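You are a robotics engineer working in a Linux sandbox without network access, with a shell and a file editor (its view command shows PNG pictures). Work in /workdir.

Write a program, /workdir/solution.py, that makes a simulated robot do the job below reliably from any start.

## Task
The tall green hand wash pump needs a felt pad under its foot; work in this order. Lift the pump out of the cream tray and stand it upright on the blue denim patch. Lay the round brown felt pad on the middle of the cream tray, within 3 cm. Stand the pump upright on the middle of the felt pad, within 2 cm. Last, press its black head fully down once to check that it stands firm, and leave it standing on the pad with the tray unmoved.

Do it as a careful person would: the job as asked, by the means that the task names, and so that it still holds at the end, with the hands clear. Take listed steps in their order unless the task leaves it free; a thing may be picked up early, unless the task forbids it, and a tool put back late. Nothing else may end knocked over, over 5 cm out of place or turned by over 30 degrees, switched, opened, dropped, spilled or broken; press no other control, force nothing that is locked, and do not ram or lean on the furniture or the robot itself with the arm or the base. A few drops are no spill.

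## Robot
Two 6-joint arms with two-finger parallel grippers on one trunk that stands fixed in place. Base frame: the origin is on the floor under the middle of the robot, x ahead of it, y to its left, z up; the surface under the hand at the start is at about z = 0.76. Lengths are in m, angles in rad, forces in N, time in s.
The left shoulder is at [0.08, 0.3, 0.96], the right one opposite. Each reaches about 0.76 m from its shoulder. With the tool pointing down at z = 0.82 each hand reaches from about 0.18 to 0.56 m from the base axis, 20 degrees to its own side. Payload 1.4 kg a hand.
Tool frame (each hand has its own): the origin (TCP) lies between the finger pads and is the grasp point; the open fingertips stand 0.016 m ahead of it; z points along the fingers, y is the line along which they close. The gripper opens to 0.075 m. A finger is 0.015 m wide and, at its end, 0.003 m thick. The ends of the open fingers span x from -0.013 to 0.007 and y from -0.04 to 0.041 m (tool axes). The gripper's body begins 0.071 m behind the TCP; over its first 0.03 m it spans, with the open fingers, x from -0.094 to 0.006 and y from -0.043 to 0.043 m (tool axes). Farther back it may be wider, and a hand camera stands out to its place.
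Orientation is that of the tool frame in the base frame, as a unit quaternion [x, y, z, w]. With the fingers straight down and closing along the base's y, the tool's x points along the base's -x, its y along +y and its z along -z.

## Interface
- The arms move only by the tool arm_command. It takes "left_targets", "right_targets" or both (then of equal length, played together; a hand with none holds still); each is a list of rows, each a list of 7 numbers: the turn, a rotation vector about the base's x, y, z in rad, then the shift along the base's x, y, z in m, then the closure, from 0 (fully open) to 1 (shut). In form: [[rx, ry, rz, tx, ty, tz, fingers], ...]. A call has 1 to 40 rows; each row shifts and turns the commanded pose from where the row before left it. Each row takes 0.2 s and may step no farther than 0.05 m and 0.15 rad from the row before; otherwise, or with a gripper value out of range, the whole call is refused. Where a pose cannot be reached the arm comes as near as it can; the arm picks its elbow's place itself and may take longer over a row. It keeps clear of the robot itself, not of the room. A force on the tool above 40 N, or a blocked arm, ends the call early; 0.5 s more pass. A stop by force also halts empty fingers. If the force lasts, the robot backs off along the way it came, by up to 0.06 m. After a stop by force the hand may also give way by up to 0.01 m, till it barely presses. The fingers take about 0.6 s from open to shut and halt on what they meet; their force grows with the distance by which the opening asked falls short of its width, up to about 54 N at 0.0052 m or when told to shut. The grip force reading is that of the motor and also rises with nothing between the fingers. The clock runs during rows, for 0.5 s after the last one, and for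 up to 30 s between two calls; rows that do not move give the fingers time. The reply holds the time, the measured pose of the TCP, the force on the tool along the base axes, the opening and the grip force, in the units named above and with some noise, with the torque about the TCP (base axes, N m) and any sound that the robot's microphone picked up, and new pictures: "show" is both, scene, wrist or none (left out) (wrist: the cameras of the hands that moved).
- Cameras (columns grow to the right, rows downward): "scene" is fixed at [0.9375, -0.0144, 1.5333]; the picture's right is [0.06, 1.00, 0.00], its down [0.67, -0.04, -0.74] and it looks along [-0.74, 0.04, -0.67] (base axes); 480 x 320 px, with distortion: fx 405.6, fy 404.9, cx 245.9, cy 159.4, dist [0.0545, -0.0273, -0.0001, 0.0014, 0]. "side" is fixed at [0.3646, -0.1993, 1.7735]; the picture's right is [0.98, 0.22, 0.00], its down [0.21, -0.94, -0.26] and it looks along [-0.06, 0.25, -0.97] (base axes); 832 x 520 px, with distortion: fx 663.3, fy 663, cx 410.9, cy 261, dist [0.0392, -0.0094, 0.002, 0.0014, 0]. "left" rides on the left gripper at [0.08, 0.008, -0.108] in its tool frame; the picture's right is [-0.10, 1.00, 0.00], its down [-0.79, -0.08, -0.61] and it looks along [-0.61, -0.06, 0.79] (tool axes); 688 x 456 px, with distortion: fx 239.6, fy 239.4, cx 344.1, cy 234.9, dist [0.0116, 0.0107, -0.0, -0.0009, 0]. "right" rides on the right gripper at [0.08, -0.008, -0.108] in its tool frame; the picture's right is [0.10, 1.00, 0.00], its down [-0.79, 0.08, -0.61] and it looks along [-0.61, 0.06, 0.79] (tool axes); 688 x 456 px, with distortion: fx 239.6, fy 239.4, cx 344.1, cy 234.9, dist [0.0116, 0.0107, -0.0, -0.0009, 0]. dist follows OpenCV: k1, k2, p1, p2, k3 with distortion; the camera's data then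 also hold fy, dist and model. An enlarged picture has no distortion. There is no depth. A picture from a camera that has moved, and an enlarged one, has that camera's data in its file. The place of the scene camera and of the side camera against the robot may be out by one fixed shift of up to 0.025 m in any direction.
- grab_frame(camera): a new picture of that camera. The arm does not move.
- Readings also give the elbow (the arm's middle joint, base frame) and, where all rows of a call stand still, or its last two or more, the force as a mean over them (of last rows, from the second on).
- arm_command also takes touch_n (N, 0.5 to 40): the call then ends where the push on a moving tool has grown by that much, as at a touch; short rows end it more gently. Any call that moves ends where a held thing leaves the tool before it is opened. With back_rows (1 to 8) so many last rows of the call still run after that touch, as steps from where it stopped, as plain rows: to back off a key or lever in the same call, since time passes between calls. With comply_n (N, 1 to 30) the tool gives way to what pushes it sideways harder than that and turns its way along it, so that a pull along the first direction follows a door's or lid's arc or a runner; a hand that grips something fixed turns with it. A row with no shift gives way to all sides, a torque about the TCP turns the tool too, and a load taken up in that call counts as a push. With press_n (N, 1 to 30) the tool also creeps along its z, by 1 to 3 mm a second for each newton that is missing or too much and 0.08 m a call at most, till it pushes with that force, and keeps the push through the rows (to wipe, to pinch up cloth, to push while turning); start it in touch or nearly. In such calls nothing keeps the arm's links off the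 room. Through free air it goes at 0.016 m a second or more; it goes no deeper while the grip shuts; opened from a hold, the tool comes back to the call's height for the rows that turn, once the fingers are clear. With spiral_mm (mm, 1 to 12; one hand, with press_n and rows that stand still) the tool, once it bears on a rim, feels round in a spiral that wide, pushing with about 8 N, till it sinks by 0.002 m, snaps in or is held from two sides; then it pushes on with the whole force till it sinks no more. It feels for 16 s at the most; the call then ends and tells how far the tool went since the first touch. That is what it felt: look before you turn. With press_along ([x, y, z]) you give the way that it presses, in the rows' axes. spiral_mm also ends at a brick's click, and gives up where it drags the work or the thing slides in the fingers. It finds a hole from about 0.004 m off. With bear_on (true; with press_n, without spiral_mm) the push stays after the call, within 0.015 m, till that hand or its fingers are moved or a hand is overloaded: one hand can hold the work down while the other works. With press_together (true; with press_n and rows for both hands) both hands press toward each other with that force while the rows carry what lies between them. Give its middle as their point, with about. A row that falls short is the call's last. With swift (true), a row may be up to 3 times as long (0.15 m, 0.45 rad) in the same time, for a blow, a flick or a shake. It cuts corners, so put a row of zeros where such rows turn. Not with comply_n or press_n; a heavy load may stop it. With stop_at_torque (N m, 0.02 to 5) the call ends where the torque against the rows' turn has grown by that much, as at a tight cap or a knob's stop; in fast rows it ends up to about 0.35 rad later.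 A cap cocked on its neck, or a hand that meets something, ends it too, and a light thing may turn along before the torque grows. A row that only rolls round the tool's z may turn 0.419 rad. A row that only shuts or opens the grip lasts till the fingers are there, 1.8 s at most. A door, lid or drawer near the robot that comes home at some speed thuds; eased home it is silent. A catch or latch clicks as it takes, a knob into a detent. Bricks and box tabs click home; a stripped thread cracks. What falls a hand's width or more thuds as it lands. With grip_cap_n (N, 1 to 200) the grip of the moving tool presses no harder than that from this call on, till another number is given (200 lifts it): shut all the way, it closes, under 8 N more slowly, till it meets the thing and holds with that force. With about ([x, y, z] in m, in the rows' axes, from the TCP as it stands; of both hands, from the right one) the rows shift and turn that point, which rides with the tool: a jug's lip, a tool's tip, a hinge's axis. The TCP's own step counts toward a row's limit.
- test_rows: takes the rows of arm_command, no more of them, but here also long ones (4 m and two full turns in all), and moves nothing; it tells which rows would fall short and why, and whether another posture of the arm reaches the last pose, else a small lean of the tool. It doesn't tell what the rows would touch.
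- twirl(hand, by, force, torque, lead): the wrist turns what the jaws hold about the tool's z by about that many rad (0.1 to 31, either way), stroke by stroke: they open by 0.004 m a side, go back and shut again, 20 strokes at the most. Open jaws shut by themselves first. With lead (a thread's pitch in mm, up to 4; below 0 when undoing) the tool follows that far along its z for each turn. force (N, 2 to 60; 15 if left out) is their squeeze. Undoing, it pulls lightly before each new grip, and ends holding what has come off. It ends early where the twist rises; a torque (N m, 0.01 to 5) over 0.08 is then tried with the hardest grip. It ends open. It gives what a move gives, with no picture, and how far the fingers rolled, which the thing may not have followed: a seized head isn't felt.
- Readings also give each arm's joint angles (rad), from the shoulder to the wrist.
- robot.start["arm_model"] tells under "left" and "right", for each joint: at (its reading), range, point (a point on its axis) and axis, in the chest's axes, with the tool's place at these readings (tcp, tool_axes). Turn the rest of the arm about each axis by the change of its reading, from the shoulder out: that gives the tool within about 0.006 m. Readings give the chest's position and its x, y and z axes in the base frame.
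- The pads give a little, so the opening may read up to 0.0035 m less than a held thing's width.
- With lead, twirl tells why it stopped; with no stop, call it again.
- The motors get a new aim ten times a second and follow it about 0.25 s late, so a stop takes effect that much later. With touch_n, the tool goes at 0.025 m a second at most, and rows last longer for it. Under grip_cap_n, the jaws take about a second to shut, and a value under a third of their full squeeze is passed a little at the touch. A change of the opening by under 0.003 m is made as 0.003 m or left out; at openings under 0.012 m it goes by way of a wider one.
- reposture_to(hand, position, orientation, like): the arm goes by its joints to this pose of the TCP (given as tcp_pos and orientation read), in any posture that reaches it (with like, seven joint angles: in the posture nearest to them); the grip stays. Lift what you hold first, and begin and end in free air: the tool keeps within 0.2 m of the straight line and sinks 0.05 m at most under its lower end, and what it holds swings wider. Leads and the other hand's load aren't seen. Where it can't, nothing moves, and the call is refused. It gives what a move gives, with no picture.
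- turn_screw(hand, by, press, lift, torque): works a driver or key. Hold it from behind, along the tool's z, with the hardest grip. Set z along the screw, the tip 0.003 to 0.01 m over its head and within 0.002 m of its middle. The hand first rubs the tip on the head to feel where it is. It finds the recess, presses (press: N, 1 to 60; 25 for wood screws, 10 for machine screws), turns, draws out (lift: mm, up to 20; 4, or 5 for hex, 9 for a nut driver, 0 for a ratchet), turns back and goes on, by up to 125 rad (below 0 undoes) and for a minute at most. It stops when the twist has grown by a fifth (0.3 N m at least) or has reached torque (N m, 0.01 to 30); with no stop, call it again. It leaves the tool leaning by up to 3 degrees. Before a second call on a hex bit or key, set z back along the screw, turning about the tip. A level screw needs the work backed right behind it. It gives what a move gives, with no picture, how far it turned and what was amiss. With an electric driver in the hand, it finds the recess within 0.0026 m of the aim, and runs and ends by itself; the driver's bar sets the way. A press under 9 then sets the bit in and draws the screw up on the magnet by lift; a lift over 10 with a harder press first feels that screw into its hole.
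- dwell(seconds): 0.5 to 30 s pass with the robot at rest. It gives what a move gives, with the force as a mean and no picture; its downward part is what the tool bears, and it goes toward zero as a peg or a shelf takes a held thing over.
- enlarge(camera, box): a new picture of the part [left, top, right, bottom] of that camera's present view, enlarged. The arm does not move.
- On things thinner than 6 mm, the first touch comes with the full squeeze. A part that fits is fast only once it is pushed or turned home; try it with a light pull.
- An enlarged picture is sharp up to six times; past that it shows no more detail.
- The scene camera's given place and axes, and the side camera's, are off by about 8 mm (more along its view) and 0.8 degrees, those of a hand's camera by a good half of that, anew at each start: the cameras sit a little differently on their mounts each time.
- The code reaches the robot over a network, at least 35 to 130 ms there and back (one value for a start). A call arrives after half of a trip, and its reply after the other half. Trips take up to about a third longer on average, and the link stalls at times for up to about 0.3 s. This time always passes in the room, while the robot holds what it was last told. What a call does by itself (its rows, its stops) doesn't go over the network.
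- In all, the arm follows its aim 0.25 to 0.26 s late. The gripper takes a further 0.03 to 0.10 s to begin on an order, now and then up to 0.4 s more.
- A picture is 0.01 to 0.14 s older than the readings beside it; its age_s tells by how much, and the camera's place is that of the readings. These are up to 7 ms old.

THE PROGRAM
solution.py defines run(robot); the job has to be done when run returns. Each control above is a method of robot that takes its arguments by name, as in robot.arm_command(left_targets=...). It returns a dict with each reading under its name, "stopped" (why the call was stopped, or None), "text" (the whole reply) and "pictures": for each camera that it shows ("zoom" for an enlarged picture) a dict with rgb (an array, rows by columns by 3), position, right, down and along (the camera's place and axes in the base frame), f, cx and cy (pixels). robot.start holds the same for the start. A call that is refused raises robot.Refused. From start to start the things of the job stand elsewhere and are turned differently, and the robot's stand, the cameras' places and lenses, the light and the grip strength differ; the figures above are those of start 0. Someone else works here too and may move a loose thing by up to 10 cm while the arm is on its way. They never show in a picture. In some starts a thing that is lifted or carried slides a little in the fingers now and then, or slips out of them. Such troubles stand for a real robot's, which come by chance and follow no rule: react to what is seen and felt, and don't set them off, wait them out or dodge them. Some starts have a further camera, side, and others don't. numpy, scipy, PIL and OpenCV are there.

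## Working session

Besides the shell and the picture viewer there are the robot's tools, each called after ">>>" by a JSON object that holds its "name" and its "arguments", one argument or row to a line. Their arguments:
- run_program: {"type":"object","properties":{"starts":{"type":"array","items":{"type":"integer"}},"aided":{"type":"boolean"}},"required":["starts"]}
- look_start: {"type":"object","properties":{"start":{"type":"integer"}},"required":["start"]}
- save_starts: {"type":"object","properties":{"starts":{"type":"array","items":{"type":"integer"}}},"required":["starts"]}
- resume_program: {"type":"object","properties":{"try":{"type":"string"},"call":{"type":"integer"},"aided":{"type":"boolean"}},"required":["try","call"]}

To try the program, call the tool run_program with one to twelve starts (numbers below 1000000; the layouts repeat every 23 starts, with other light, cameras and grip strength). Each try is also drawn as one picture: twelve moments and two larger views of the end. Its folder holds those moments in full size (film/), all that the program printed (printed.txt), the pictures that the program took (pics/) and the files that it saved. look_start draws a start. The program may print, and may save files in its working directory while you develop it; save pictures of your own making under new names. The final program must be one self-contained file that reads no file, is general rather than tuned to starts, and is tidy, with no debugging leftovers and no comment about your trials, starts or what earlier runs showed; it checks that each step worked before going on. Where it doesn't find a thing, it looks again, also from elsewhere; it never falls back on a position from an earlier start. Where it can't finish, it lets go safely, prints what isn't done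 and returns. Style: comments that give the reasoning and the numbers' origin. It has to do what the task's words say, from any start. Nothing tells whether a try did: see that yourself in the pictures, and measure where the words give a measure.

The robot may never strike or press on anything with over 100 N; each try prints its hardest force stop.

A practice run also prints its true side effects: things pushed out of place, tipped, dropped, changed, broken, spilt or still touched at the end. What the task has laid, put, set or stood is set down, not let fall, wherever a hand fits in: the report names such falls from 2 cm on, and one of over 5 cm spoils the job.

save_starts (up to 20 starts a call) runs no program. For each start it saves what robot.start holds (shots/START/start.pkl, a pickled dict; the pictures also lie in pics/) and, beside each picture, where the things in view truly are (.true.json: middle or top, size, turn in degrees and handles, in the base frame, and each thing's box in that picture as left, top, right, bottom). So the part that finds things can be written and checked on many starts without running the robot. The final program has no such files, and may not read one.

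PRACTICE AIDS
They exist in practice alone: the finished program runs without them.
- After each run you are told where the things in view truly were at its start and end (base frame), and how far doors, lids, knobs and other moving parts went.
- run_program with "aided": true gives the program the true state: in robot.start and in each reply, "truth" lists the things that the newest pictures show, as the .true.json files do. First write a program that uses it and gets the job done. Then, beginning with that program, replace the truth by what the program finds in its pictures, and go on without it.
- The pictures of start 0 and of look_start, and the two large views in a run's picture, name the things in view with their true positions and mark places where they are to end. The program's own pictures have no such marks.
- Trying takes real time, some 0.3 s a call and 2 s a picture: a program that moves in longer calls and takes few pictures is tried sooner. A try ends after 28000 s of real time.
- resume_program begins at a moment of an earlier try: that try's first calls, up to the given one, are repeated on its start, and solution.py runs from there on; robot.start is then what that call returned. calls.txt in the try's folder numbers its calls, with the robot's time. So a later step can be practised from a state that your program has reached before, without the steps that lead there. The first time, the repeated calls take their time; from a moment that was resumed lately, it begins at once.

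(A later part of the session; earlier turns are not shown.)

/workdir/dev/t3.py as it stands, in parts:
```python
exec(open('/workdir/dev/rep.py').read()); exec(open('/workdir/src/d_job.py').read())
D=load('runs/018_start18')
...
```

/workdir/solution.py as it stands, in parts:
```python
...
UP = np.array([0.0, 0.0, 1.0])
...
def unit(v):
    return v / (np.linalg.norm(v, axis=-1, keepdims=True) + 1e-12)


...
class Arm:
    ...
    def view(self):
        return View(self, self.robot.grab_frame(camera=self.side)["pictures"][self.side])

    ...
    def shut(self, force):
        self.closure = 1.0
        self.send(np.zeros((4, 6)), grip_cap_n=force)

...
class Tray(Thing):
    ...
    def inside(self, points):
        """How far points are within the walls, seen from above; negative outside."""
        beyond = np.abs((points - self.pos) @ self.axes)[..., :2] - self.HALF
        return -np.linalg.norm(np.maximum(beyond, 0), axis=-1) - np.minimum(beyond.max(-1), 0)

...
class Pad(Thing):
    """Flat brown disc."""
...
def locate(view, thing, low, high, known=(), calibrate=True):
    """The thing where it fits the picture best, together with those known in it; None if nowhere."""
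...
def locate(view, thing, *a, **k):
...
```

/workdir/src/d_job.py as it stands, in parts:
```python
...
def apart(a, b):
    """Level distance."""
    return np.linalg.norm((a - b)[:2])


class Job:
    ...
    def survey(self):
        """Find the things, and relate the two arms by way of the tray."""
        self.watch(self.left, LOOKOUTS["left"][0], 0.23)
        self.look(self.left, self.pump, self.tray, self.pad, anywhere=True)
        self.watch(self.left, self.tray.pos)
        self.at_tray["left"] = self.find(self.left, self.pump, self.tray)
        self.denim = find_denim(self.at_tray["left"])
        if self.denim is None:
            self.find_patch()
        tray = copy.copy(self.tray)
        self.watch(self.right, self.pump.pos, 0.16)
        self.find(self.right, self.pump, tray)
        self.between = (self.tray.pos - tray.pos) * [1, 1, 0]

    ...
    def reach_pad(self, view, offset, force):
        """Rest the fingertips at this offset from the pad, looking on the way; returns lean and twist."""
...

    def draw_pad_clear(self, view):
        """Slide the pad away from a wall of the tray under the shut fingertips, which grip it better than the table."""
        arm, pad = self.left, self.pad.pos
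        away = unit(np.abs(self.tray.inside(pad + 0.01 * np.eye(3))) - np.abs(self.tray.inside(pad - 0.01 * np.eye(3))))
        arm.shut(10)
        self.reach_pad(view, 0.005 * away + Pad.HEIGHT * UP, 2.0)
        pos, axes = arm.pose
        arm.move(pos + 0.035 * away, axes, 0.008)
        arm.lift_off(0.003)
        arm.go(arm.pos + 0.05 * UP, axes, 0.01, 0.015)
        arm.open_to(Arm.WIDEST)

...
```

```bash
cd /workdir && cat src/c_vision.py
```

```text
class View:
    """A hand camera's picture, with the camera placed as well as is known."""

    def __init__(self, arm, picture):
        self.arm, self.joints, self.read, self.width = arm, arm.joints, arm.read, arm.width
        self.rgb = cv2.GaussianBlur(np.asarray(picture["rgb"], np.float32), (0, 0), 0.7) + 12
        self.log = np.log(self.rgb)
        self.focal = np.array([picture["f"], picture.get("fy", picture["f"])])
        self.centre = np.array([picture["cx"], picture["cy"]])
        self.dist = np.array(picture.get("dist", np.zeros(5)), float)
        camera = Rotation.from_matrix(np.c_[picture["right"], picture["down"], picture["along"]])
        pos, axes = self.read
        self.mount = (np.array(picture["position"]) - pos) @ axes, axes.T @ camera.as_matrix()
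        self.place(arm.offset)
        self.free = np.ones(self.rgb.shape[:2], np.float32)
        for part in Fingers.cover(self.width):
            corners = self.project(self.tcp + part @ self.tool.T)
            cv2.fillConvexPoly(self.free, cv2.convexHull(corners.clip(-9e3, 9e3).astype(np.int32)), 0)

    def place(self, offset):
        self.offset = offset
        self.tcp, self.tool = self.arm.chain.shifted(self.joints, *self.read, offset)
        self.eye = self.tcp + self.tool @ (self.mount[0] + self.arm.mount_error)
        self.axes = self.tool @ self.mount[1]

    def project(self, points):
        seen = (points - self.eye) @ self.axes
        x, y = np.moveaxis(seen[..., :2] / np.maximum(seen[..., 2:], 1e-3), -1, 0)
        k1, k2, p1, p2, k3 = self.dist
        r2 = np.minimum(x * x + y * y, 4)       # 4 is past the picture's corners
        gain = 1 + r2 * (k1 + r2 * (k2 + r2 * k3))
        return self.centre + self.focal * np.stack(
            [x * gain + 2 * p1 * x * y + p2 * (r2 + 2 * x * x),
             y * gain + 2 * p2 * x * y + p1 * (r2 + 2 * y * y)], -1)

    @staticmethod
    def sample(image, pixels):
        """Bilinear values at any array of pixels; zero outside the picture."""
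        flat = pixels.reshape(-1, 2).astype(np.float32)
        grid = np.resize(flat, (len(flat) // 1024 + 1, 1024, 2))    # remap wants a 2-D grid
        values = cv2.remap(image, grid, None, cv2.INTER_LINEAR)
        return values.reshape(-1, *image.shape[2:])[:len(flat)].reshape(pixels.shape[:-1] + image.shape[2:])

    def shows(self, pixels):
        """Whether pixels are in the picture and not behind the camera's own gripper."""
        return self.sample(self.free, pixels) > 0.999

    def hue(self, points):
        """log(G/R) and log(B/G) at points in the room, less the table's; zero where they are hidden.

        Most of the table is bare wood, so its median takes out the colour cast.
        """
        table, pixels = self.project(table_grid(*WORK_AREA, 0.01) + TABLE * UP), self.project(points)
        wood = np.median(np.diff(self.sample(self.log, table))[self.shows(table)], 0)
        return (np.diff(self.sample(self.log, pixels)) - wood) * self.shows(pixels)[..., None]

    def denim_at(self, points):
        # Against wood, denim has at least 0.36 more blue to green, and the cream tray at most 0.23.
        return self.hue(points)[..., 1] > 0.3

    def edges(self, pixels, normals, cues, reach):
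        """Look along outward normals for where the cue drops: offsets (px) and weights."""
        steps = np.arange(-reach - 3, reach + 3.1, 0.5)
        line = pixels[:, None] + steps[:, None] * normals[:, None]
        beside = normals[:, None, ::-1] * [-1.5, 1.5]
        colour = sum(self.sample(self.rgb, line + k * beside) for k in (-1, 0, 1)) / 3 + 1e-3
        # Blur mixes pixel values, so the drop is taken on those, not on their
        # logarithm, which would shift the edge toward its darker side.
        inside = np.roll(colour, 5, 1)
        drop = ((np.roll(colour, 2, 1) - np.roll(colour, -2, 1)) / inside * cues[:, None, :3]).sum(2)
        step = (np.log(inside / np.roll(colour, -5, 1)) * cues[:, None, :3]).sum(2) / cues[:, 3:4]
        peak = (drop >= np.roll(drop, 1, 1)) & (drop > np.roll(drop, -1, 1)) & (np.abs(steps) <= reach)
        strength = np.minimum(step, 2 * drop / cues[:, 3:4]).clip(0, 3) * peak
        best = (strength * np.exp(-(steps / reach) ** 2)).argmax(1).clip(1, len(steps) - 2)
        row = np.arange(len(best))
        before, top, after = (drop[row, best + k] for k in (-1, 0, 1))
        offsets = steps[best] + 0.25 * (before - after) / np.minimum(before - 2 * top + after, -1e-9)
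        return offsets.clip(-reach, reach), ((strength[row, best] - 0.3) / 0.7).clip(0, 1)


class Thing:
    """A rigid thing of known shape.  pos is the middle of its underside.

    Each kind has a MARGIN, how far either side of its outline the coarse search
    compares colours (about half its narrowest part), and ENOUGH, the share and
    number of outline points that must lie on edges for it to count as seen.
    """

    RESTING = (0.05, 0.05, 0.0005, 0.002, 0.002, 0.2)   # slack (m, rad) of a thing on a level top

    def __init__(self, pos, axes=np.eye(3), slack=RESTING):
        self.pos, self.axes, self.slack = np.array(pos, float), axes, np.array(slack)
        self.support = 0.0      # share of the visible outline that lay on edges at the last fit
        self.points = 0         # and how many outline points that is

    def seen(self, view):
        return self.support >= self.ENOUGH[0] and self.points >= self.ENOUGH[1]

    def pieces(self, eye):
        """Curves of the outline as (points, outward directions, cue), all in the thing's axes."""
        raise NotImplementedError

    def outline(self, view):
        """Outline points in the room, their pixels, outward normals there and cues."""
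        pieces = self.pieces((view.eye - self.pos) @ self.axes)
        points, along, outward = (np.vstack(part) @ self.axes.T for part in zip(*(
            (curve, unit(np.gradient(curve, axis=0)), np.broadcast_to(out, curve.shape))
            for curve, out, _ in pieces)))
        points += self.pos
        pixels = view.project(points)
        normals = unit(view.project(points + 1e-4 * along) - pixels)[:, ::-1] * [-1, 1]
        normals *= np.sign(((view.project(points + 1e-4 * outward) - pixels) * normals).sum(1))[:, None]
        return points, pixels, normals, np.vstack([np.tile(cue, (len(curve), 1)) for curve, _, cue in pieces])

    def visible(self, view, pixels):
        return view.shows(pixels)


class Fingers(Thing):
    """The camera's own fingers, in the tool's axes."""

    # Corners (x, distance outside the gripping face, z) of the two edges that the camera sees.
    BACK = np.array([[0.006, 0.0036, 0.0133], [0.006, 0.0078, -0.0103], [0.006, 0.0227, -0.0457]])
    FACE = np.array([[-0.0042, 0.0, 0.0153], [-0.0134, 0.0, 0.0056], [-0.0522, 0.0, -0.0507]])

    def __init__(self, view):
        super().__init__(view.tcp, view.tool, (0.004, 0.004, 0.004, 0.007, 0.007, 0.007))
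        self.width = view.width

    def pieces(self, eye):
        return [((np.linspace(a, b, 12)[1:-1] + [0, self.width / 2, 0]) * [1, side, 1], [0, side * out, 0], DARK)
                for side in (1, -1) for edge, out in ((self.BACK, 1), (self.FACE, -1))
                for a, b in zip(edge, edge[1:])]

    def visible(self, view, pixels):
        return np.ones(len(pixels), bool)

    @classmethod
    def skin(cls, width):
        """Points along the fingers' edges and round the camera: what could touch a neighbour."""
        finger = np.vstack([np.linspace(a, b, 6) for edge in (cls.BACK, cls.FACE) for a, b in zip(edge, edge[1:])])
        finger += [0, width / 2, 0]
        camera = [[x, y, z] for x in (0.06, 0.1) for y in (-0.025, 0.025) for z in (-0.09, -0.125)]
        return np.vstack([finger, finger * [1, -1, 1], camera])

    @classmethod
    def cover(cls, width):
        """Point sets whose hulls hide the room: each finger with a 2 mm margin, and the body."""
        finger = np.vstack([cls.BACK + [0, 0.002, 0.005], cls.FACE - [0, 0.002, 0],
                            [[0.006, -0.002, 0.018], [0.006, 0.029, -0.055], [-0.07, -0.002, -0.075]]])
        finger += [0, width / 2, 0]
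        body = [[0.006, y, z] for z in (-0.058, -0.14) for y in (-0.05, 0.05)]
        return finger, finger * [1, -1, 1], np.array(body)


class Pump(Thing):
    """Green bottle with a cone at the top, then black collar, stem and head."""

    RADIUS, SHOULDER, NECK_RADIUS, NECK, COLLAR, TOP = 0.0235, 0.1275, 0.0135, 0.139, 0.152, 0.182
    BLUR = 0.004        # its colour ends one pixel, or this many rad, inside its outline
    MARGIN, ENOUGH = 0.008, (0.68, 25)

    def pieces(self, eye):
        toward, distance = np.arctan2(eye[1], eye[0]), np.hypot(eye[0], eye[1])
        slope = (self.NECK_RADIUS - self.RADIUS) / (self.NECK - self.SHOULDER)
        body, pieces = self.RADIUS - self.BLUR * distance, []
        for low, high, widening, count in ((0.002, self.SHOULDER, 0, 26), (self.SHOULDER, self.NECK, slope, 6)):
            height = np.linspace(low, high, count)[1:-1, None]
            radius = body + widening * (height - self.SHOULDER)
            # Sight lines graze a cone this far round from the side facing the eye.
            graze = (body + widening * (eye[2] - self.SHOULDER)) / distance
            if -0.35 < graze < 0.9:     # farther round, the collar hides the place
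                for out in heading(toward + np.arccos(graze) * np.array([1, -1])):
                    pieces.append((radius * out + height * UP, out, GREEN))
        near = heading(toward + np.linspace(-1.1, 1.1, 12))
        pieces.append((body * near, -UP, GREEN))
        pieces.append((self.NECK_RADIUS * near[2:-2] + self.NECK * UP, UP, ABOVE_BLACK))
        return pieces

    def collar_shift(self, view):
        """How far up its axis the collar's top shows from where it should; None if it doesn't show.

        For the holding hand's camera, which sees the black collar from below
        against the bright room, on both sides of the stem.
        """
        eye = (view.eye - self.pos) @ self.axes
        rim = self.NECK_RADIUS * heading(np.arctan2(eye[1], eye[0]) + np.array([-0.9, -0.7, -0.5, 0.5, 0.7, 0.9]))
        shifts = np.arange(0.008, -0.03, -0.0005)
        points = self.pos + (rim[:, None] + (self.COLLAR + shifts[:, None]) * UP) @ self.axes.T
        bright = view.sample(view.log, view.project(points)).mean((0, 2))
        drop = bright[:-6] - bright[6:]
        edges = np.flatnonzero((drop[1:-1] > 0.7) & (drop[1:-1] >= drop[:-2]) & (drop[1:-1] > drop[2:]))
        return shifts[edges[0] + 4] if len(edges) else None


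class HeldPump(Pump):
    """The pump as the other hand's camera sees it: only the part below the holding fingers."""

    ENOUGH = 0.7, 22
    STANDING = (0.03, 0.03, 0.0005, 0.02, 0.02, 0.02)   # slack: the hand may tilt it by a degree or two

    def pieces(self, eye):
        return [(curve[curve[:, 2] < 0.085], out, cue) for curve, out, cue in super().pieces(eye) if curve[0, 2] < 0.02]


class Tray(Thing):
    """Open box with rounded corners; its long sides run along its own y."""

    HALF, CORNER, RIM, WALL, FLOOR = np.array([0.0704, 0.12]), 0.016, 0.034, 0.003, 0.004
    MARGIN, ENOUGH = 0.004, (0.65, 30)

    def pieces(self, eye):
        pieces = []
        for k, out in enumerate(heading(np.arange(4) * np.pi / 2)):
            depth, length = self.HALF[k % 2], self.HALF[1 - k % 2] - self.CORNER
            side = depth * out + np.linspace(-length, length, 20)[:, None] * np.cross(UP, out)
            rim = side + self.RIM * UP
            # The whole tray is paler than wood, and its rim brighter than the wall that shows below it.
            if eye @ out > depth + 0.01:
                pieces += [(rim, out, CREAM), (side + self.FLOOR * UP, out, PALE * FAINT)]
            else:
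                pieces += [(rim, out, PALE), (rim - self.WALL * (out + UP / 2), -out, BRIGHT * FAINT)]
        return pieces

    def inside(self, points):
        """How far points are within the walls, seen from above; negative outside."""
        beyond = np.abs((points - self.pos) @ self.axes)[..., :2] - self.HALF
        return -np.linalg.norm(np.maximum(beyond, 0), axis=-1) - np.minimum(beyond.max(-1), 0)

    def visible(self, view, pixels):
        # Where the outline is green or nearly black, the pump or the other hand is in front.
        shown = view.shows(pixels)
        if not shown.any():
            return shown
        colour = view.sample(view.log, pixels)
        colour = colour - np.median(colour[shown], 0)
        return shown & (colour @ GREEN[:3] < 0.18) & (colour @ DARK[:3] < 0.9)


class Pad(Thing):
    """Flat brown disc."""

    RADIUS, HEIGHT = 0.014, 0.004
    MARGIN, ENOUGH = 0.004, (0.55, 18)

    def pieces(self, eye):
        # The outline is the lower edge on the near side and the upper edge on the far side.
        near = heading(np.arctan2(eye[1], eye[0]) + np.linspace(-1.45, 1.45, 16))
        return [(self.RADIUS * near, near, DARK), (self.HEIGHT * UP - self.RADIUS * near, -near, DARK)]

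    def seen(self, view):
        # Many dark spots have such an outline, but the felt has nearly the wood's
        # hue (within 0.1 of the figures below) and is 0.6 or more darker than all round it.
        circle, top = heading(np.arange(12) * np.pi / 6), self.pos + self.HEIGHT * UP
        felt, around = top + 0.006 * circle, view.project(top + 0.023 * circle)
        brown = np.abs(np.median(view.hue(felt), 0) - [-0.05, 0.15]).max() < 0.18
        lighter = view.sample(view.log, around).mean(1) - np.median(view.sample(view.log, view.project(felt))) > 0.25
        clear = self.support > 0.85 and self.points > 22 and (lighter | ~view.shows(around)).mean() > 0.7
        # Just ahead of the fingers a shadow may take part of its outline; beyond 0.45 m it is under 15 px wide.
        distance = np.linalg.norm(self.pos - view.eye)
        return super().seen(view) and brown and (distance < 0.23 or clear and distance < 0.45)


def fit(view, things, calibrate=False, reaches=(10, 7, 5, 3, 2, 2)):
    """Move the things' outlines onto the picture's edges, within their slack.

    With calibrate, the arm's joint offsets move too: things known to rest
    level on the table tell the camera's true tilt and height.  Returns the
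    strain: how unlikely it is, given the slack, that all had to move so far.
    """
    arm, origins = view.arm, [(thing.pos, thing.axes) for thing in things]
    base = arm.offset if calibrate else view.offset
    prior = block_diag(np.linalg.inv(arm.doubt_at(view.joints)) if calibrate else 1e12 * np.eye(6),
                       *(np.diag(thing.slack ** -2.0) for thing in things))
    change, found = np.zeros(len(prior)), [None] * len(things)
    change[:6] = view.offset - base
    for reach in reaches:
        for search in (True, False, False):
            jacobian = arm.chain.forward(view.joints + view.offset)[2]
            normal, pull = prior.copy(), -prior @ change
            for i, thing in enumerate(things):
                points, pixels, normals, cues = thing.outline(view)
                if search or len(points) != len(found[i][0]):
                    offsets, weights = view.edges(pixels, normals, cues, reach)
                    edges = pixels + offsets[:, None] * normals
                    shown = thing.visible(view, pixels) * cues[:, 4]
                    found[i] = edges, weights * shown * thing.visible(view, edges), shown
                edges, weights, shown = found[i]
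                miss = ((edges - pixels) * normals).sum(1)
                slope = np.stack([((view.project(points + 1e-4 * e) - pixels) * normals).sum(1)
                                  for e in np.eye(3)], 1) / 1e-4
                rows = np.zeros((len(points), len(prior)))
                rows[:, :6] = -np.c_[slope, np.cross(points - view.tcp, slope)] @ jacobian
                rows[:, 6 * i + 6:6 * i + 12] = np.c_[slope, np.cross(points - thing.pos, slope)]
                # Cauchy weights drop edges that belong to something else.
                trust = weights / (1 + (miss / (0.3 * reach)) ** 2)
                normal += rows.T @ (rows * trust[:, None])
                pull += rows.T @ (trust * miss)
                thing.points = shown[(weights > 0) & (np.abs(miss) < 1.2)].sum()
                thing.support = thing.points / max(shown.sum(), 1)
            change += np.linalg.solve(normal, pull)
            view.place(base + change[:6])
            for thing, (pos, axes), moved in zip(things, origins, change[6:].reshape(-1, 6)):
                thing.pos, thing.axes = pos + moved[:3], turn(moved[3:]) @ axes
    view.doubt = np.linalg.inv(normal)[:6, :6]
    return change @ prior @ change / 2


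def mount_error(view):
    """How far the camera really sits from its given place on the hand, by where its own fingers show."""
    fingers = Fingers(view)
    fit(view, [fingers], reaches=(16, 12, 8, 5, 3, 2, 2))
    return (view.tcp - fingers.pos) @ view.tool


def table_grid(low, high, step):
    xs, ys = (np.arange(a, b + 1e-6, step) for a, b in zip(low, high))
    return np.stack(np.meshgrid(xs, ys, [0.0], indexing="ij"), -1)[:, :, 0]


def search(view, thing, low, high, count=4):
    """The few places between the corners low and high where the thing's outline shows best."""
    shifts = table_grid([-0.018] * 2, [0.018] * 2, 0.004).reshape(-1, 3)
    probe, scored = copy.copy(thing), []
    for tile in table_grid(np.add(low, 0.02), np.add(high, 0.019), 0.04).reshape(-1, 3):
        probe.pos = tile + thing.pos[2] * UP
        points, pixels, normals, cues = (part[::2] for part in probe.outline(view))
        if view.shows(pixels).mean() < 0.3:
            continue
        pixels = view.project(points + shifts[:, None])
        margin = thing.MARGIN * view.focal[0] / np.linalg.norm(probe.pos - view.eye) * normals
        inside, outside = pixels - margin, pixels + margin
        step = ((view.sample(view.log, inside) - view.sample(view.log, outside)) * cues[:, :3]).sum(2)
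        score = (step / cues[:, 3] / 2).clip(-1, 1) * view.shows(inside) * view.shows(outside)
        score = score @ cues[:, 4] / cues[:, 4].sum()
        scored.append((score.max(), probe.pos + shifts[score > score.max() - 0.02].mean(0)))
    places = []
    for score, pos in sorted(scored, key=lambda item: -item[0]):
        if score > 0.2 and all(np.linalg.norm(pos - other) > 0.01 for other in places):
            places.append(pos)
    return places[:count]


def locate(view, thing, low, high, known=(), calibrate=True):
    """The thing where it fits the picture best, together with those known in it; None if nowhere."""
    offset, best = view.offset, None
    for pos in [thing.pos] + search(view, thing, low, high):
        view.place(offset)
        trial = [copy.copy(other) for other in (*known, thing)]
        trial[-1].pos = pos
        strain = fit(view, trial, calibrate)
        score = sum(other.points for other in trial) - strain
        if all(other.seen(view) for other in trial) and (best is None or score > best[0]):
            best = score, trial, view.offset, view.doubt
    if best is None:
        view.place(offset)
        return False
    _, trial, offset, view.doubt = best
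    view.place(offset)
    for original, fitted in zip((*known, thing), trial):
        vars(original).update(vars(fitted))
    return True


def find_denim(view):
    """Middle of the patch's upper face; None if it doesn't show."""
    step, thickness = 0.003, 0.004
    grid = table_grid(*WORK_AREA, step) + (TABLE + thickness) * UP
    mask = cv2.morphologyEx(view.denim_at(grid).astype(np.uint8), cv2.MORPH_OPEN, np.ones((3, 3), np.uint8))
    best = None
    for outline in cv2.findContours(mask, cv2.RETR_EXTERNAL, cv2.CHAIN_APPROX_NONE)[0]:
        # The enclosing rectangle bridges what the pump or a hand hides.
        (column, row), sides, _ = cv2.minAreaRect(outline)
        short, long = np.sort(sides) * step
        area = cv2.contourArea(outline)
        if 0.07 < short < 0.17 and 0.10 < long < 0.22 and (best is None or area > best[0]):
            best = area, grid[0, 0] + [row * step, column * step, 0]


def clutter(view, around, radius):
    """Points near a place on the table where something other than wood shows."""
    grid = table_grid(around[:2] - radius, around[:2] + radius, 0.006) + TABLE * UP
    odd = np.abs(view.hue(grid)).max(-1) > 0.45     # grain and shadow change the wood's hue by up to 0.25
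    return grid[cv2.morphologyEx(odd.astype(np.uint8), cv2.MORPH_OPEN, np.ones((3, 3), np.uint8)) > 0]
```

```bash
cd /workdir && ls runs | tail -20; grep -n -i "setback\|not done\|finished" runs/030_start20/printed.txt runs/030_start4/printed.txt; wc -l runs/030_start20/trace.txt; cat dev/t_offpad.py
```

```text
026_start5
026_start9
027_start13
027_start17
027_start5
027_start9
028_start1
028_start10
028_start14
028_start19
028_start6
029_start1
029_start14
029_start19
030_start0
030_start1
030_start12
030_start14
030_start20
030_start4
runs/030_start20/printed.txt:1:Setback: the pad isn't where it was.
runs/030_start20/printed.txt:3:Setback: off.
runs/030_start20/printed.txt:4:Finished.
runs/030_start4/printed.txt:2:Setback: off.
runs/030_start4/printed.txt:3:Finished.
566 runs/030_start20/trace.txt

_lay = Job.lay_pad; _cnt = [0]
def _lay2(self):
    if _cnt[0] > 0: return _lay(self)
    lean = self.pick_pad(); _cnt[0] += 1
    offs = OFFS
    off = offs[np.random.default_rng().integers(len(offs))]; _print('OFF', off)
    self.carry_pad(self.tray.pos, lean)
    place = np.r_[self.tray.pos[:2] + off, TABLE + Tray.FLOOR]
    self.carry_pad(place, lean); self.left.open_to(0.036); self.left.open_to(0.075)
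    self.watch_tray(); self.pad = Pad(np.r_[self.tray.pos[:2], TABLE + Tray.FLOOR])
    if not self.pad_near_middle(0.018): raise Setback("off")
Job.lay_pad = _lay2
```

```bash
cd /workdir && awk 'length>120{print FILENAME": "FNR": "length}' src/*.py; cat runs/030_start20/printed.txt; grep -n -i "tray" runs/030_start20/trace.txt | cut -c1-170 | awk 'NR%2==1' | head -70
```

```text
Setback: the pad isn't where it was.
OFF (-0.02, 0.102)
Setback: off.
Finished.
calls 320 pics 87 time 402.2
5:2 PIC left foot [485.  50. 764.] tilt [0. 0.]/0 pad [422 261 762] tray [485  50] denim [ 482 -218] 
12:4 PIC left foot [485.  50. 764.] tilt [0. 0.]/0 pad [422 261 762] tray [485  50] denim [ 482 -218] 
20:7 PIC right foot [485.  50. 764.] tilt [0. 0.]/0 pad [422 261 762] tray [485  50] denim [ 482 -218] 
27:8 PIC right foot [485.  50. 764.] tilt [0. 0.]/0 pad [422 261 762] tray [485  50] denim [ 482 -218] 
35:14 PIC right foot [485.  50. 764.] tilt [0. 0.]/0 pad [422 261 762] tray [485  50] denim [ 482 -218] 
42:19 PIC right foot [486.  49. 764.] tilt [0. 0.]/0 pad [422 261 762] tray [485  50] denim [ 482 -218] 
45:20 PIC left foot [486.  49. 764.] tilt [0. 0.]/0 pad [422 261 762] tray [485  50] denim [ 482 -218] 
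55:25 PIC right foot [ 479.  -207.5  814. ] tilt [ 0. -1.]/1 pad [422 261 762] tray [485  50] denim [ 482 -218] 
64:30 PIC right foot [ 478.2 -214.5  781. ] tilt [ 1. -1.]/1 pad [422 261 762] tray [485  50] denim [ 482 -218] 
98:56 PIC left foot [ 482.  -213.2  764. ] tilt [ 0. -1.]/1 pad [422 261 762] tray [485  50] denim [ 482 -218] 
104:== tray_leans
111:62 PIC left foot [ 482.  -213.2  764. ] tilt [ 0. -1.]/1 pad [454 195 762] tray [485  50] denim [ 482 -218] 
125:     locate Tray 0.87/90 [501.3  56.1 759.9] tilt [-0.  -0.1] moved [-2.1 -1.1  0.1] dtcp [-2.   0.9 -1.5] [ 0.3  0.5 -0. ]
134:70 PIC left foot [ 482.  -213.2  764. ] tilt [ 0. -1.]/1 pad [454 195 762] tray [485  50] denim [ 482 -218] 
153:85 PIC left foot [ 482.  -213.2  764. ] tilt [ 0. -1.]/1 pad [455 218 762] tray [485  50] denim [ 482 -218] 
159:== tray_leans
167:92 PIC left foot [ 482.  -213.2  764. ] tilt [ 0. -1.]/1 pad [455 218 762] tray [485  50] denim [ 482 -218] 
193:== watch_tray
197:     locate Tray 0.85/88 [503.3  54.6 759.9] tilt [-0.  -0.1] moved [ 2.  -1.6 -0. ] dtcp [ 0.3 -0.2 -0.1] [-0.  -0.1 -0.1]
201:     locate Tray 0.86/89 [502.7  53.3 760. ] tilt [-0.1 -0.1] moved [-0.6 -1.3  0. ] dtcp [-0.1 -0.1 -0.2] [-0.   0.1 -0.1]
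204:     locate Tray 0.87/90 [502.5  53.3 759.9] tilt [-0.1 -0.1] moved [-0.2  0.  -0. ] dtcp [-0.1  0.   0.1] [-0.  0. -0.]
208:     locate Tray 0.84/87 [503.5  57.1 759.9] tilt [-0.1 -0.1] moved [ 1.   3.8 -0. ] dtcp [ 1.4 -0.   1.4] [-0.1 -0.3  0.2]
212:     locate Tray 0.92/59 [505.   51.7 759.9] tilt [-0.1 -0.1] moved [ 1.5 -5.4 -0. ] dtcp [-1.2  1.4 -1.2] [0.4 0.2 0. ]
226:     locate Tray 0.86/89 [505.5  55.9 759.8] tilt [-0.1 -0.1] moved [ 0.5  4.2 -0. ] dtcp [0.4 0.1 0.4] [ 0.1 -0.1 -0. ]
230:     locate Tray 0.83/86 [503.6  55.1 759.8] tilt [-0.1 -0.1] moved [-1.9 -0.8 -0. ] dtcp [ 0.2 -0.1  0.1] [-0. -0.  0.]
233:     locate Tray 0.84/87 [503.7  55.1 759.8] tilt [-0.1 -0.1] moved [ 0.1 -0.1  0. ] dtcp [-0. -0. -0.] [-0.  0.  0.]
237:     locate Tray 0.84/87 [503.4  57.4 759.8] tilt [-0.1 -0.1] moved [-0.3  2.4 -0. ] dtcp [ 1.1 -0.3  1.3] [-0.1 -0.2  0. ]
241:     locate Tray 0.94/60 [505.   51.6 759.8] tilt [-0.1 -0.1] moved [ 1.7 -5.8 -0. ] dtcp [-0.9  1.  -1.3] [ 0.3  0.2 -0. ]
247:     locate Tray 0.86/78 [517.7  61.1 759.8] tilt [-0.1 -0.1] moved [12.7  9.5  0. ] dtcp [-0.3 -0.7  0.7] [ 1.  -0.7  1.2]
255:135 PIC left foot [ 482.  -213.2  764. ] tilt [ 0. -1.]/1 pad [461 153 766] tray [485  50] denim [ 482 -218] 
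277:153 PIC left foot [ 482.  -213.2  764. ] tilt [ 0. -1.]/1 pad [464 127 766] tray [489  28] denim [ 482 -218] 
281:155 PIC left foot [ 482.  -213.2  764. ] tilt [ 0. -1.]/1 pad [464 127 766] tray [489  28] denim [ 482 -218] 
285:157 PIC left foot [ 482.  -213.2  764. ] tilt [ 0. -1.]/1 pad [464 127 766] tray [489  28] denim [ 482 -218] 
289:159 PIC left foot [ 482.  -213.2  764. ] tilt [ 0. -1.]/1 pad [464 127 766] tray [489  28] denim [ 482 -218] 
293:161 PIC left foot [ 482.  -213.2  764. ] tilt [ 0. -1.]/1 pad [464 127 766] tray [489  28] denim [ 482 -218] 
299:163 PIC left foot [ 482.  -213.2  764. ] tilt [ 0. -1.]/1 pad [464 127 766] tray [489  28] denim [ 482 -218] 
305:== tray_leans
312:169 PIC left foot [ 482.  -213.2  764. ] tilt [ 0. -1.]/1 pad [464 127 766] tray [489  28] denim [ 482 -218] 
329:182 PIC left foot [ 482.  -213.2  764. ] tilt [ 0. -1.]/1 pad [487  35 805] tray [489  30] denim [ 482 -218] 
331:== watch_tray
336:     locate Tray 0.85/88 [506.6  35.4 760. ] tilt [-0.1 -0.1] moved [ 8.2 -2.9  0.1] dtcp [-0.3  0.2 -0.1] [0.  0.1 0. ]
362:204 PIC left foot [ 482.  -213.2  764. ] tilt [ 0. -1.]/1 pad [490  29 766] tray [489  30] denim [ 482 -218] 
369:205 PIC right foot [ 482.  -213.2  764. ] tilt [ 0. -1.]/1 pad [490  29 766] tray [489  30] denim [ 482 -218] 
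375:209 PIC right foot [ 482.  -213.2  764. ] tilt [ 0. -1.]/1 pad [490  29 766] tray [489  30] denim [ 482 -218] 
382:214 PIC right foot [ 482.  -214.2  764. ] tilt [ 0. -1.]/1 pad [490  29 766] tray [489  30] denim [ 482 -218] 
391:219 PIC right foot [489.  -27.2 813. ] tilt [ 0. -1.]/1 pad [490  29 766] tray [489  30] denim [ 482 -218] 
396:220 PIC left foot [489.  -27.2 813. ] tilt [ 0. -1.]/1 pad [490  29 766] tray [489  30] denim [ 482 -218] 
401:222 PIC right foot [491.   33.8 815. ] tilt [ 0. -1.]/1 pad [490  29 766] tray [489  30] denim [ 482 -218] 
419:== watch_tray
431:245 PIC right foot [486.   30.8 813. ] tilt [ 0. -1.]/1 pad [487  27 766] tray [490  30] denim [ 482 -218] 
438:== watch_tray
442:     locate Tray 0.84/80 [507.2  35.4 760. ] tilt [-0.1 -0. ] moved [-0.4  0.1  0. ] dtcp [0.  0.  0.1] [-0. -0.  0.]
450:253 PIC right foot [483.2  28.8 789. ] tilt [ 1. -1.]/1 pad [487  27 766] tray [490  30] denim [ 482 -218] 
464:265 PIC left foot [487.8  31.5 767. ] tilt [-1. -1.]/1 pad [488  28 765] tray [490  30] denim [ 482 -218] 
481:275 PIC right foot [488.  32. 768.] tilt [0. 0.]/0 pad [488  28 766] tray [490  30] denim [ 482 -218] 
489:279 PIC left foot [488.  32. 768.] tilt [0. 0.]/0 pad [488  28 766] tray [490  30] denim [ 482 -218] 
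494:282 PIC left foot [488.  32. 768.] tilt [0. 0.]/0 pad [488  28 766] tray [490  30] denim [ 482 -218] 
499:285 PIC left foot [488.  32. 768.] tilt [0. 0.]/0 pad [488  28 766] tray [490  30] denim [ 482 -218] 
508:291 PIC left foot [488.  32. 768.] tilt [0. 0.]/0 head 0.0035 pad [489  28 766] tray [490  30] denim [ 482 -218] 
516:295 PIC left foot [489.  32. 767.] tilt [0. 0.]/0 head 0.0069 pad [489  28 766] tray [490  30] denim [ 482 -218] 
525:299 PIC left foot [488.2  31.  767. ] tilt [1. 0.]/1 head 0.0098 pad [489  28 766] tray [490  30] denim [ 482 -218] 
533:303 PIC left foot [489.2  31.  767. ] tilt [1. 0.]/1 head 0.0123 pad [489  28 766] tray [490  30] denim [ 482 -218] 
541:307 PIC left foot [489.5  31.  767. ] tilt [1. 0.]/1 head 0.013 pad [489  28 766] tray [490  30] denim [ 482 -218] 
556:== watch_tray
563:320 PIC left foot [489.2  32.  768. ] tilt [1. 0.]/0 pad [489  28 766] tray [490  30] denim [ 482 -218] 
```

```bash
cd /workdir && sed -n 226,300p runs/030_start20/trace.txt | cut -c1-230
```

```text
     locate Tray 0.86/89 [505.5  55.9 759.8] tilt [-0.1 -0.1] moved [ 0.5  4.2 -0. ] dtcp [0.4 0.1 0.4] [ 0.1 -0.1 -0. ]
124 l mv [-46.1  25.4  -0.7] at [351.3 139.5 970.8] err [-1.2  1.2  0.8] [-0.4 -0.1  0.4] F [ 2.9 -1.3  1.5] w 74.7
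125 PIC left foot [ 482.  -213.2  764. ] tilt [ 0. -1.]/1 pad [461 153 766] tray [485  50] denim [ 482 -218] 
     locate Pad NOT FOUND moved [0. 0. 0.] dtcp [0. 0. 0.] [0. 0. 0.]
     locate Tray 0.83/86 [503.6  55.1 759.8] tilt [-0.1 -0.1] moved [-1.9 -0.8 -0. ] dtcp [ 0.2 -0.1  0.1] [-0. -0.  0.]
126 PIC left foot [ 482.  -213.2  764. ] tilt [ 0. -1.]/1 pad [461 153 766] tray [485  50] denim [ 482 -218] 
     locate Pad NOT FOUND moved [0. 0. 0.] dtcp [0. 0. 0.] [0. 0. 0.]
     locate Tray 0.84/87 [503.7  55.1 759.8] tilt [-0.1 -0.1] moved [ 0.1 -0.1  0. ] dtcp [-0. -0. -0.] [-0.  0.  0.]
127 l mv [-41.2 148.6  -0.8] at [311.3 287.8 970.8] err [ 1.1 -0.3  0.8] [ 0.1 -0.4  0. ] F [ 1.5 -2.2  1. ] w 74.7
128 PIC left foot [ 482.  -213.2  764. ] tilt [ 0. -1.]/1 pad [461 153 766] tray [485  50] denim [ 482 -218] 
     locate Pad NOT FOUND moved [0. 0. 0.] dtcp [0. 0. 0.] [0. 0. 0.]
     locate Tray 0.84/87 [503.4  57.4 759.8] tilt [-0.1 -0.1] moved [-0.3  2.4 -0. ] dtcp [ 1.1 -0.3  1.3] [-0.1 -0.2  0. ]
129 l mv [  26.3 -308.9   -2.1] at [338.1 -20.6 970.4] err [-0.6  0.9  0.4] [ 0.5  0.4 -0.1] F [-2.2  4.1 -2. ] w 74.7
130 PIC left foot [ 482.  -213.2  764. ] tilt [ 0. -1.]/1 pad [461 153 766] tray [485  50] denim [ 482 -218] 
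     locate Pad NOT FOUND moved [0. 0. 0.] dtcp [0. 0. 0.] [0. 0. 0.]
     locate Tray 0.94/60 [505.   51.6 759.8] tilt [-0.1 -0.1] moved [ 1.7 -5.8 -0. ] dtcp [-0.9  1.  -1.3] [ 0.3  0.2 -0. ]
131 l mv [ 80.5 120.    0.9] at [416.2  99.9 969.1] err [-1.6 -0.4 -0.9] [-0.2  0.   0.2] F [-5.2  2.  -1.3] w 74.7
== find
== look_around
132 PIC left foot [ 482.  -213.2  764. ] tilt [ 0. -1.]/1 pad [461 153 766] tray [485  50] denim [ 482 -218] 
     locate Pad 1.00/32 [480.4 160.5 763.9] tilt [ 0. -0.] moved [-20.9 104.3  -0.1] dtcp [-0.9  0.   3.8] [-0.  -0.4  0.3]
     locate Tray 0.86/78 [517.7  61.1 759.8] tilt [-0.1 -0.1] moved [12.7  9.5  0. ] dtcp [-0.3 -0.7  0.7] [ 1.  -0.7  1.2]
== draw_pad_clear
133 l grip 1.00 w 0.0 12.5 at [417.4  98.9 968. ]
== reach_pad
== roomiest
== tray_leans
   >> roomiest [25. 40.]
134 l mv [  59.    58.9 -114.3] at [477.2 157.7 856.6] err [ 0.8 -0.1  2.9] [ 0.2 -0.1 -0.1] F [ 1.  -1.8  1.5] w 0.0
135 PIC left foot [ 482.  -213.2  764. ] tilt [ 0. -1.]/1 pad [461 153 766] tray [485  50] denim [ 482 -218] 
     locate Pad 1.00/32 [484.  160.2 764. ] tilt [ 0. -0.] moved [ 3.9 -4.1 -0. ] dtcp [ 0.6 -0.2  2. ] [-0.1 -0.3  0.1]
136 l mv [  2.5  -3.8 -56.9] at [480.9 152.8 803.5] err [ 0.6 -0.9  1.8] [ 0.1 -0.2  0.2] F [-0.1  1.   1.2] w 0.0
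137 PIC left foot [ 482.  -213.2  764. ] tilt [ 0. -1.]/1 pad [461 153 766] tray [485  50] denim [ 482 -218] 
     locate Pad 0.81/26 [485.  157.  763.9] tilt [ 0. -0.] moved [ 1.  -3.2 -0. ] dtcp [ 0.  -0.1  0.4] [-0. -0. -0.]
138 l mv [  0.4  -2.2 -14.2] at [480.1 151.5 789.1] err [-1.3  1.  -0.6] [ 0.   0.1 -0.2] F [0.6 0.5 1.6] w 0.0
139 l mv [ 0.  0. -2.] at [480.1 151.4 789.1] err [-0.  -0.1  2. ] [-0. -0. -0.] F [-1.   0.1  2.3] w 0.0
140 l mv [0. 0. 0.] at [480.1 151.4 789. ] err [ 0.   0.  -0.1] [ 0.   0.  -0.1] F [-0.6  1.5  3.1] w 0.0
141 l mv [0. 0. 0.] at [480.2 151.6 788.7] err [ 0.1  0.2 -0.3] [-0.1 -0.  -0.1] F [ 0.1 -0.3  5.8] w 0.0
142 l mv [  0.7 -35.   -0. ] at [483.2 125.7 789.1] err [2.3 9.1 0.4] [ 1.7 -0.1  0.9] F [-3.3  4.   4. ] w 0.0
143 l mv [0. 0. 0.] at [483.9 125.  789.3] err [ 0.7 -0.7  0.3] [-0.2 -0.1 -0.2] F [0.9 0.  2.2] w 0.0
144 l mv [0.  0.  2.7] at [482.3 119.7 789.7] err [-1.5 -5.3 -2.4] [-0.4  0.2 -0.5] F [-4.9  2.3  0.4] w 0.0
145 l mv [0.  0.  2.4] at [481.6 118.5 790. ] err [-0.7 -1.2 -2.1] [-0.1  0.1 -0.1] F [-1.6  1.2 -1.4] w 0.0
146 l mv [0.  0.  2.1] at [481.2 119.  790. ] err [-0.5  0.5 -2.1] [-0.   0.1 -0. ] F [-1.2  0.7 -2. ] w 0.0
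147 l mv [0.  0.  2.1] at [479.4 119.7 790.3] err [-1.8  0.7 -1.7] [0.1 0.4 0. ] F [ 0.1  0.2 -1.2] w 0.0
148 l mv [0.  0.  1.7] at [479.4 119.4 791.8] err [ 0.1 -0.3 -0.3] [0.1 0.1 0. ] F [ 0.3  0.6 -2.5] w 0.0
149 l mv [0. 0. 1.] at [479.3 119.3 792.7] err [-0.1 -0.1 -0.1] [-0.1 -0.1 -0. ] F [ 1.5  0.9 -2.2] w 0.0
150 l mv [ 0.  0. 50.] at [479.4 118.8 842.5] err [ 0.1 -0.6 -0.2] [-0.2  0.2  0.1] F [-2.1  0.8 -3.1] w 0.0
151 l grip 0.00 w 74.7 0.1 at [479.7 117.5 846.1]
== find_pad
152 l mv [-108.4   77.7  123.9] at [372.2 194.2 967.7] err [ 0.9 -1.  -2.3] [-0.4  0.3 -0. ] F [ 1.1 -0.9  0.5] w 74.7
== look_around
153 PIC left foot [ 482.  -213.2  764. ] tilt [ 0. -1.]/1 pad [464 127 766] tray [489  28] denim [ 482 -218] 
     locate Pad NOT FOUND moved [0. 0. 0.] dtcp [0. 0. 0.] [0. 0. 0.]
     locate Tray 0.85/88 [511.9  38.1 759.8] tilt [-0.1 -0.1] moved [ -5.8 -23.    0. ] dtcp [-1.1 -0.2 -1. ] [-0.1  0.3  0.1]
154 l mv [-47.2  17.2   3.2] at [325.8 212.1 974.1] err [1.9 0.9 4.1] [-0.4 -0.5  0.1] F [2.2 0.1 1. ] w 74.7
155 PIC left foot [ 482.  -213.2  764. ] tilt [ 0. -1.]/1 pad [464 127 766] tray [489  28] denim [ 482 -218] 
     locate Pad NOT FOUND moved [0. 0. 0.] dtcp [0. 0. 0.] [0. 0. 0.]
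     locate Tray 0.80/82 [510.9  39.3 759.8] tilt [-0.1 -0.1] moved [-1.1  1.2 -0. ] dtcp [ 0.3 -0.3  0.2] [-0.1 -0.   0. ]
156 l mv [  7.8 -74.8  -4.3] at [330.5 136.1 967.2] err [-3.4 -0.9 -2.8] [ 0.4  0.3 -0.6] F [-1.6  2.3 -1.5] w 74.7
157 PIC left foot [ 482.  -213.2  764. ] tilt [ 0. -1.]/1 pad [464 127 766] tray [489  28] denim [ 482 -218] 
     locate Pad NOT FOUND moved [0. 0. 0.] dtcp [0. 0. 0.] [0. 0. 0.]
     locate Tray 0.84/87 [508.4  36.6 759.9] tilt [-0.1 -0.1] moved [-2.5 -2.8  0.1] dtcp [-0.3  0.  -1.3] [0.  0.2 0. ]
158 l mv [-20.  152.    4.2] at [311.2 289.3 971. ] err [1.  1.3 1. ] [-0.2 -0.3  0.4] F [ 1.7 -1.4  1.6] w 74.7
159 PIC left foot [ 482.  -213.2  764. ] tilt [ 0. -1.]/1 pad [464 127 766] tray [489  28] denim [ 482 -218] 
     locate Pad NOT FOUND moved [0. 0. 0.] dtcp [0. 0. 0.] [0. 0. 0.]
     locate Tray 0.71/74 [513.5  40.8 759.8] tilt [-0.1 -0.1] moved [ 5.2  4.3 -0. ] dtcp [ 0.9 -0.2  1.2] [-0.  -0.3 -0. ]
160 l mv [  26.5 -310.6   -2.2] at [336.9 -20.6 969.2] err [-1.8  0.9 -0.8] [0.3 0.1 0.2] F [-2.7  2.6 -0.8] w 74.7
161 PIC left foot [ 482.  -213.2  764. ] tilt [ 0. -1.]/1 pad [464 127 766] tray [489  28] denim [ 482 -218] 
     locate Pad NOT FOUND moved [0. 0. 0.] dtcp [0. 0. 0.] [0. 0. 0.]
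     locate Tray 0.95/66 [505.7  32.7 759.8] tilt [-0.1 -0.1] moved [-7.8 -8.1 -0. ] dtcp [-0.9  0.7 -1.8] [ 0.3  0.3 -0. ]
162 l mv [ 83.9 104.    2.6] at [420.4  83.5 972.3] err [ 0.5 -0.6  2.3] [-0.2 -0.4  0.1] F [ 0.1 -1.1  0.5] w 74.7
== find
== look_around
163 PIC left foot [ 482.  -213.2  764. ] tilt [ 0. -1.]/1 pad [464 127 766] tray [489  28] denim [ 482 -218] 
     locate Pad 1.00/32 [481.9 136.9 763.9] tilt [ 0. -0.] moved [ -3.1 -20.   -0. ] dtcp [-0.5  0.1  2.4] [-0.1 -0.2  0.1]
```

```bash
cd /workdir && cp -r src src_v6 && python3 - <<'P'
p='src/d_job.py'; s=open(p).read()
old=s[s.index('    def draw_pad_clear'):s.index('        arm.shut(10)\n        self.reach_pad(view, 0.005')]
new='''    def draw_pad_clear(self, view):
        """Slide the pad away from a wall of the tray, under the shut fingertips.

        Their rubber holds the felt better than what it lies on does; a light push keeps the tray from coming along.
        """
        arm, around = self.left, self.pad.pos + 0.01 * np.array([np.eye(3), -np.eye(3)])
        ahead, behind = np.abs(self.tray.inside(around))
        away = unit(ahead - behind)
'''
s=s.replace(old,new).replace("self.reach_pad(view, 0.005 * away + Pad.HEIGHT * UP, 2.0)","self.reach_pad(view, 0.005 * away + Pad.HEIGHT * UP, 1.0)")
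s=s.replace('''            tray = copy.copy(self.tray)
            if not locate(self.left.view(), tray, aimed[:2] - 0.12, aimed[:2] + 0.12) or apart(tray.pos, aimed) > 0.025:
''','''            tray = copy.copy(self.tray)
            seen = locate(self.left.view(), tray, aimed[:2] - 0.12, aimed[:2] + 0.12)
            if not seen or apart(tray.pos, aimed) > 0.025:
''')
open(p,'w').write(s)
P
./build.sh && cat dev/t_offpad.py >> solution.py && echo 'OFFS=[(-0.02,0.102),(0.0,0.1),(-0.052,0.03),(0.052,0.05)]' >> solution.py && cd /tmp/imp && python3 -c "import runpy; runpy.run_path('/workdir/solution.py')" && awk 'length>118{print FILENAME": "FNR": "length}' /workdir/src/*.py
```

```text
1338 lines
/workdir/src/c_vision.py: 203: 120
```

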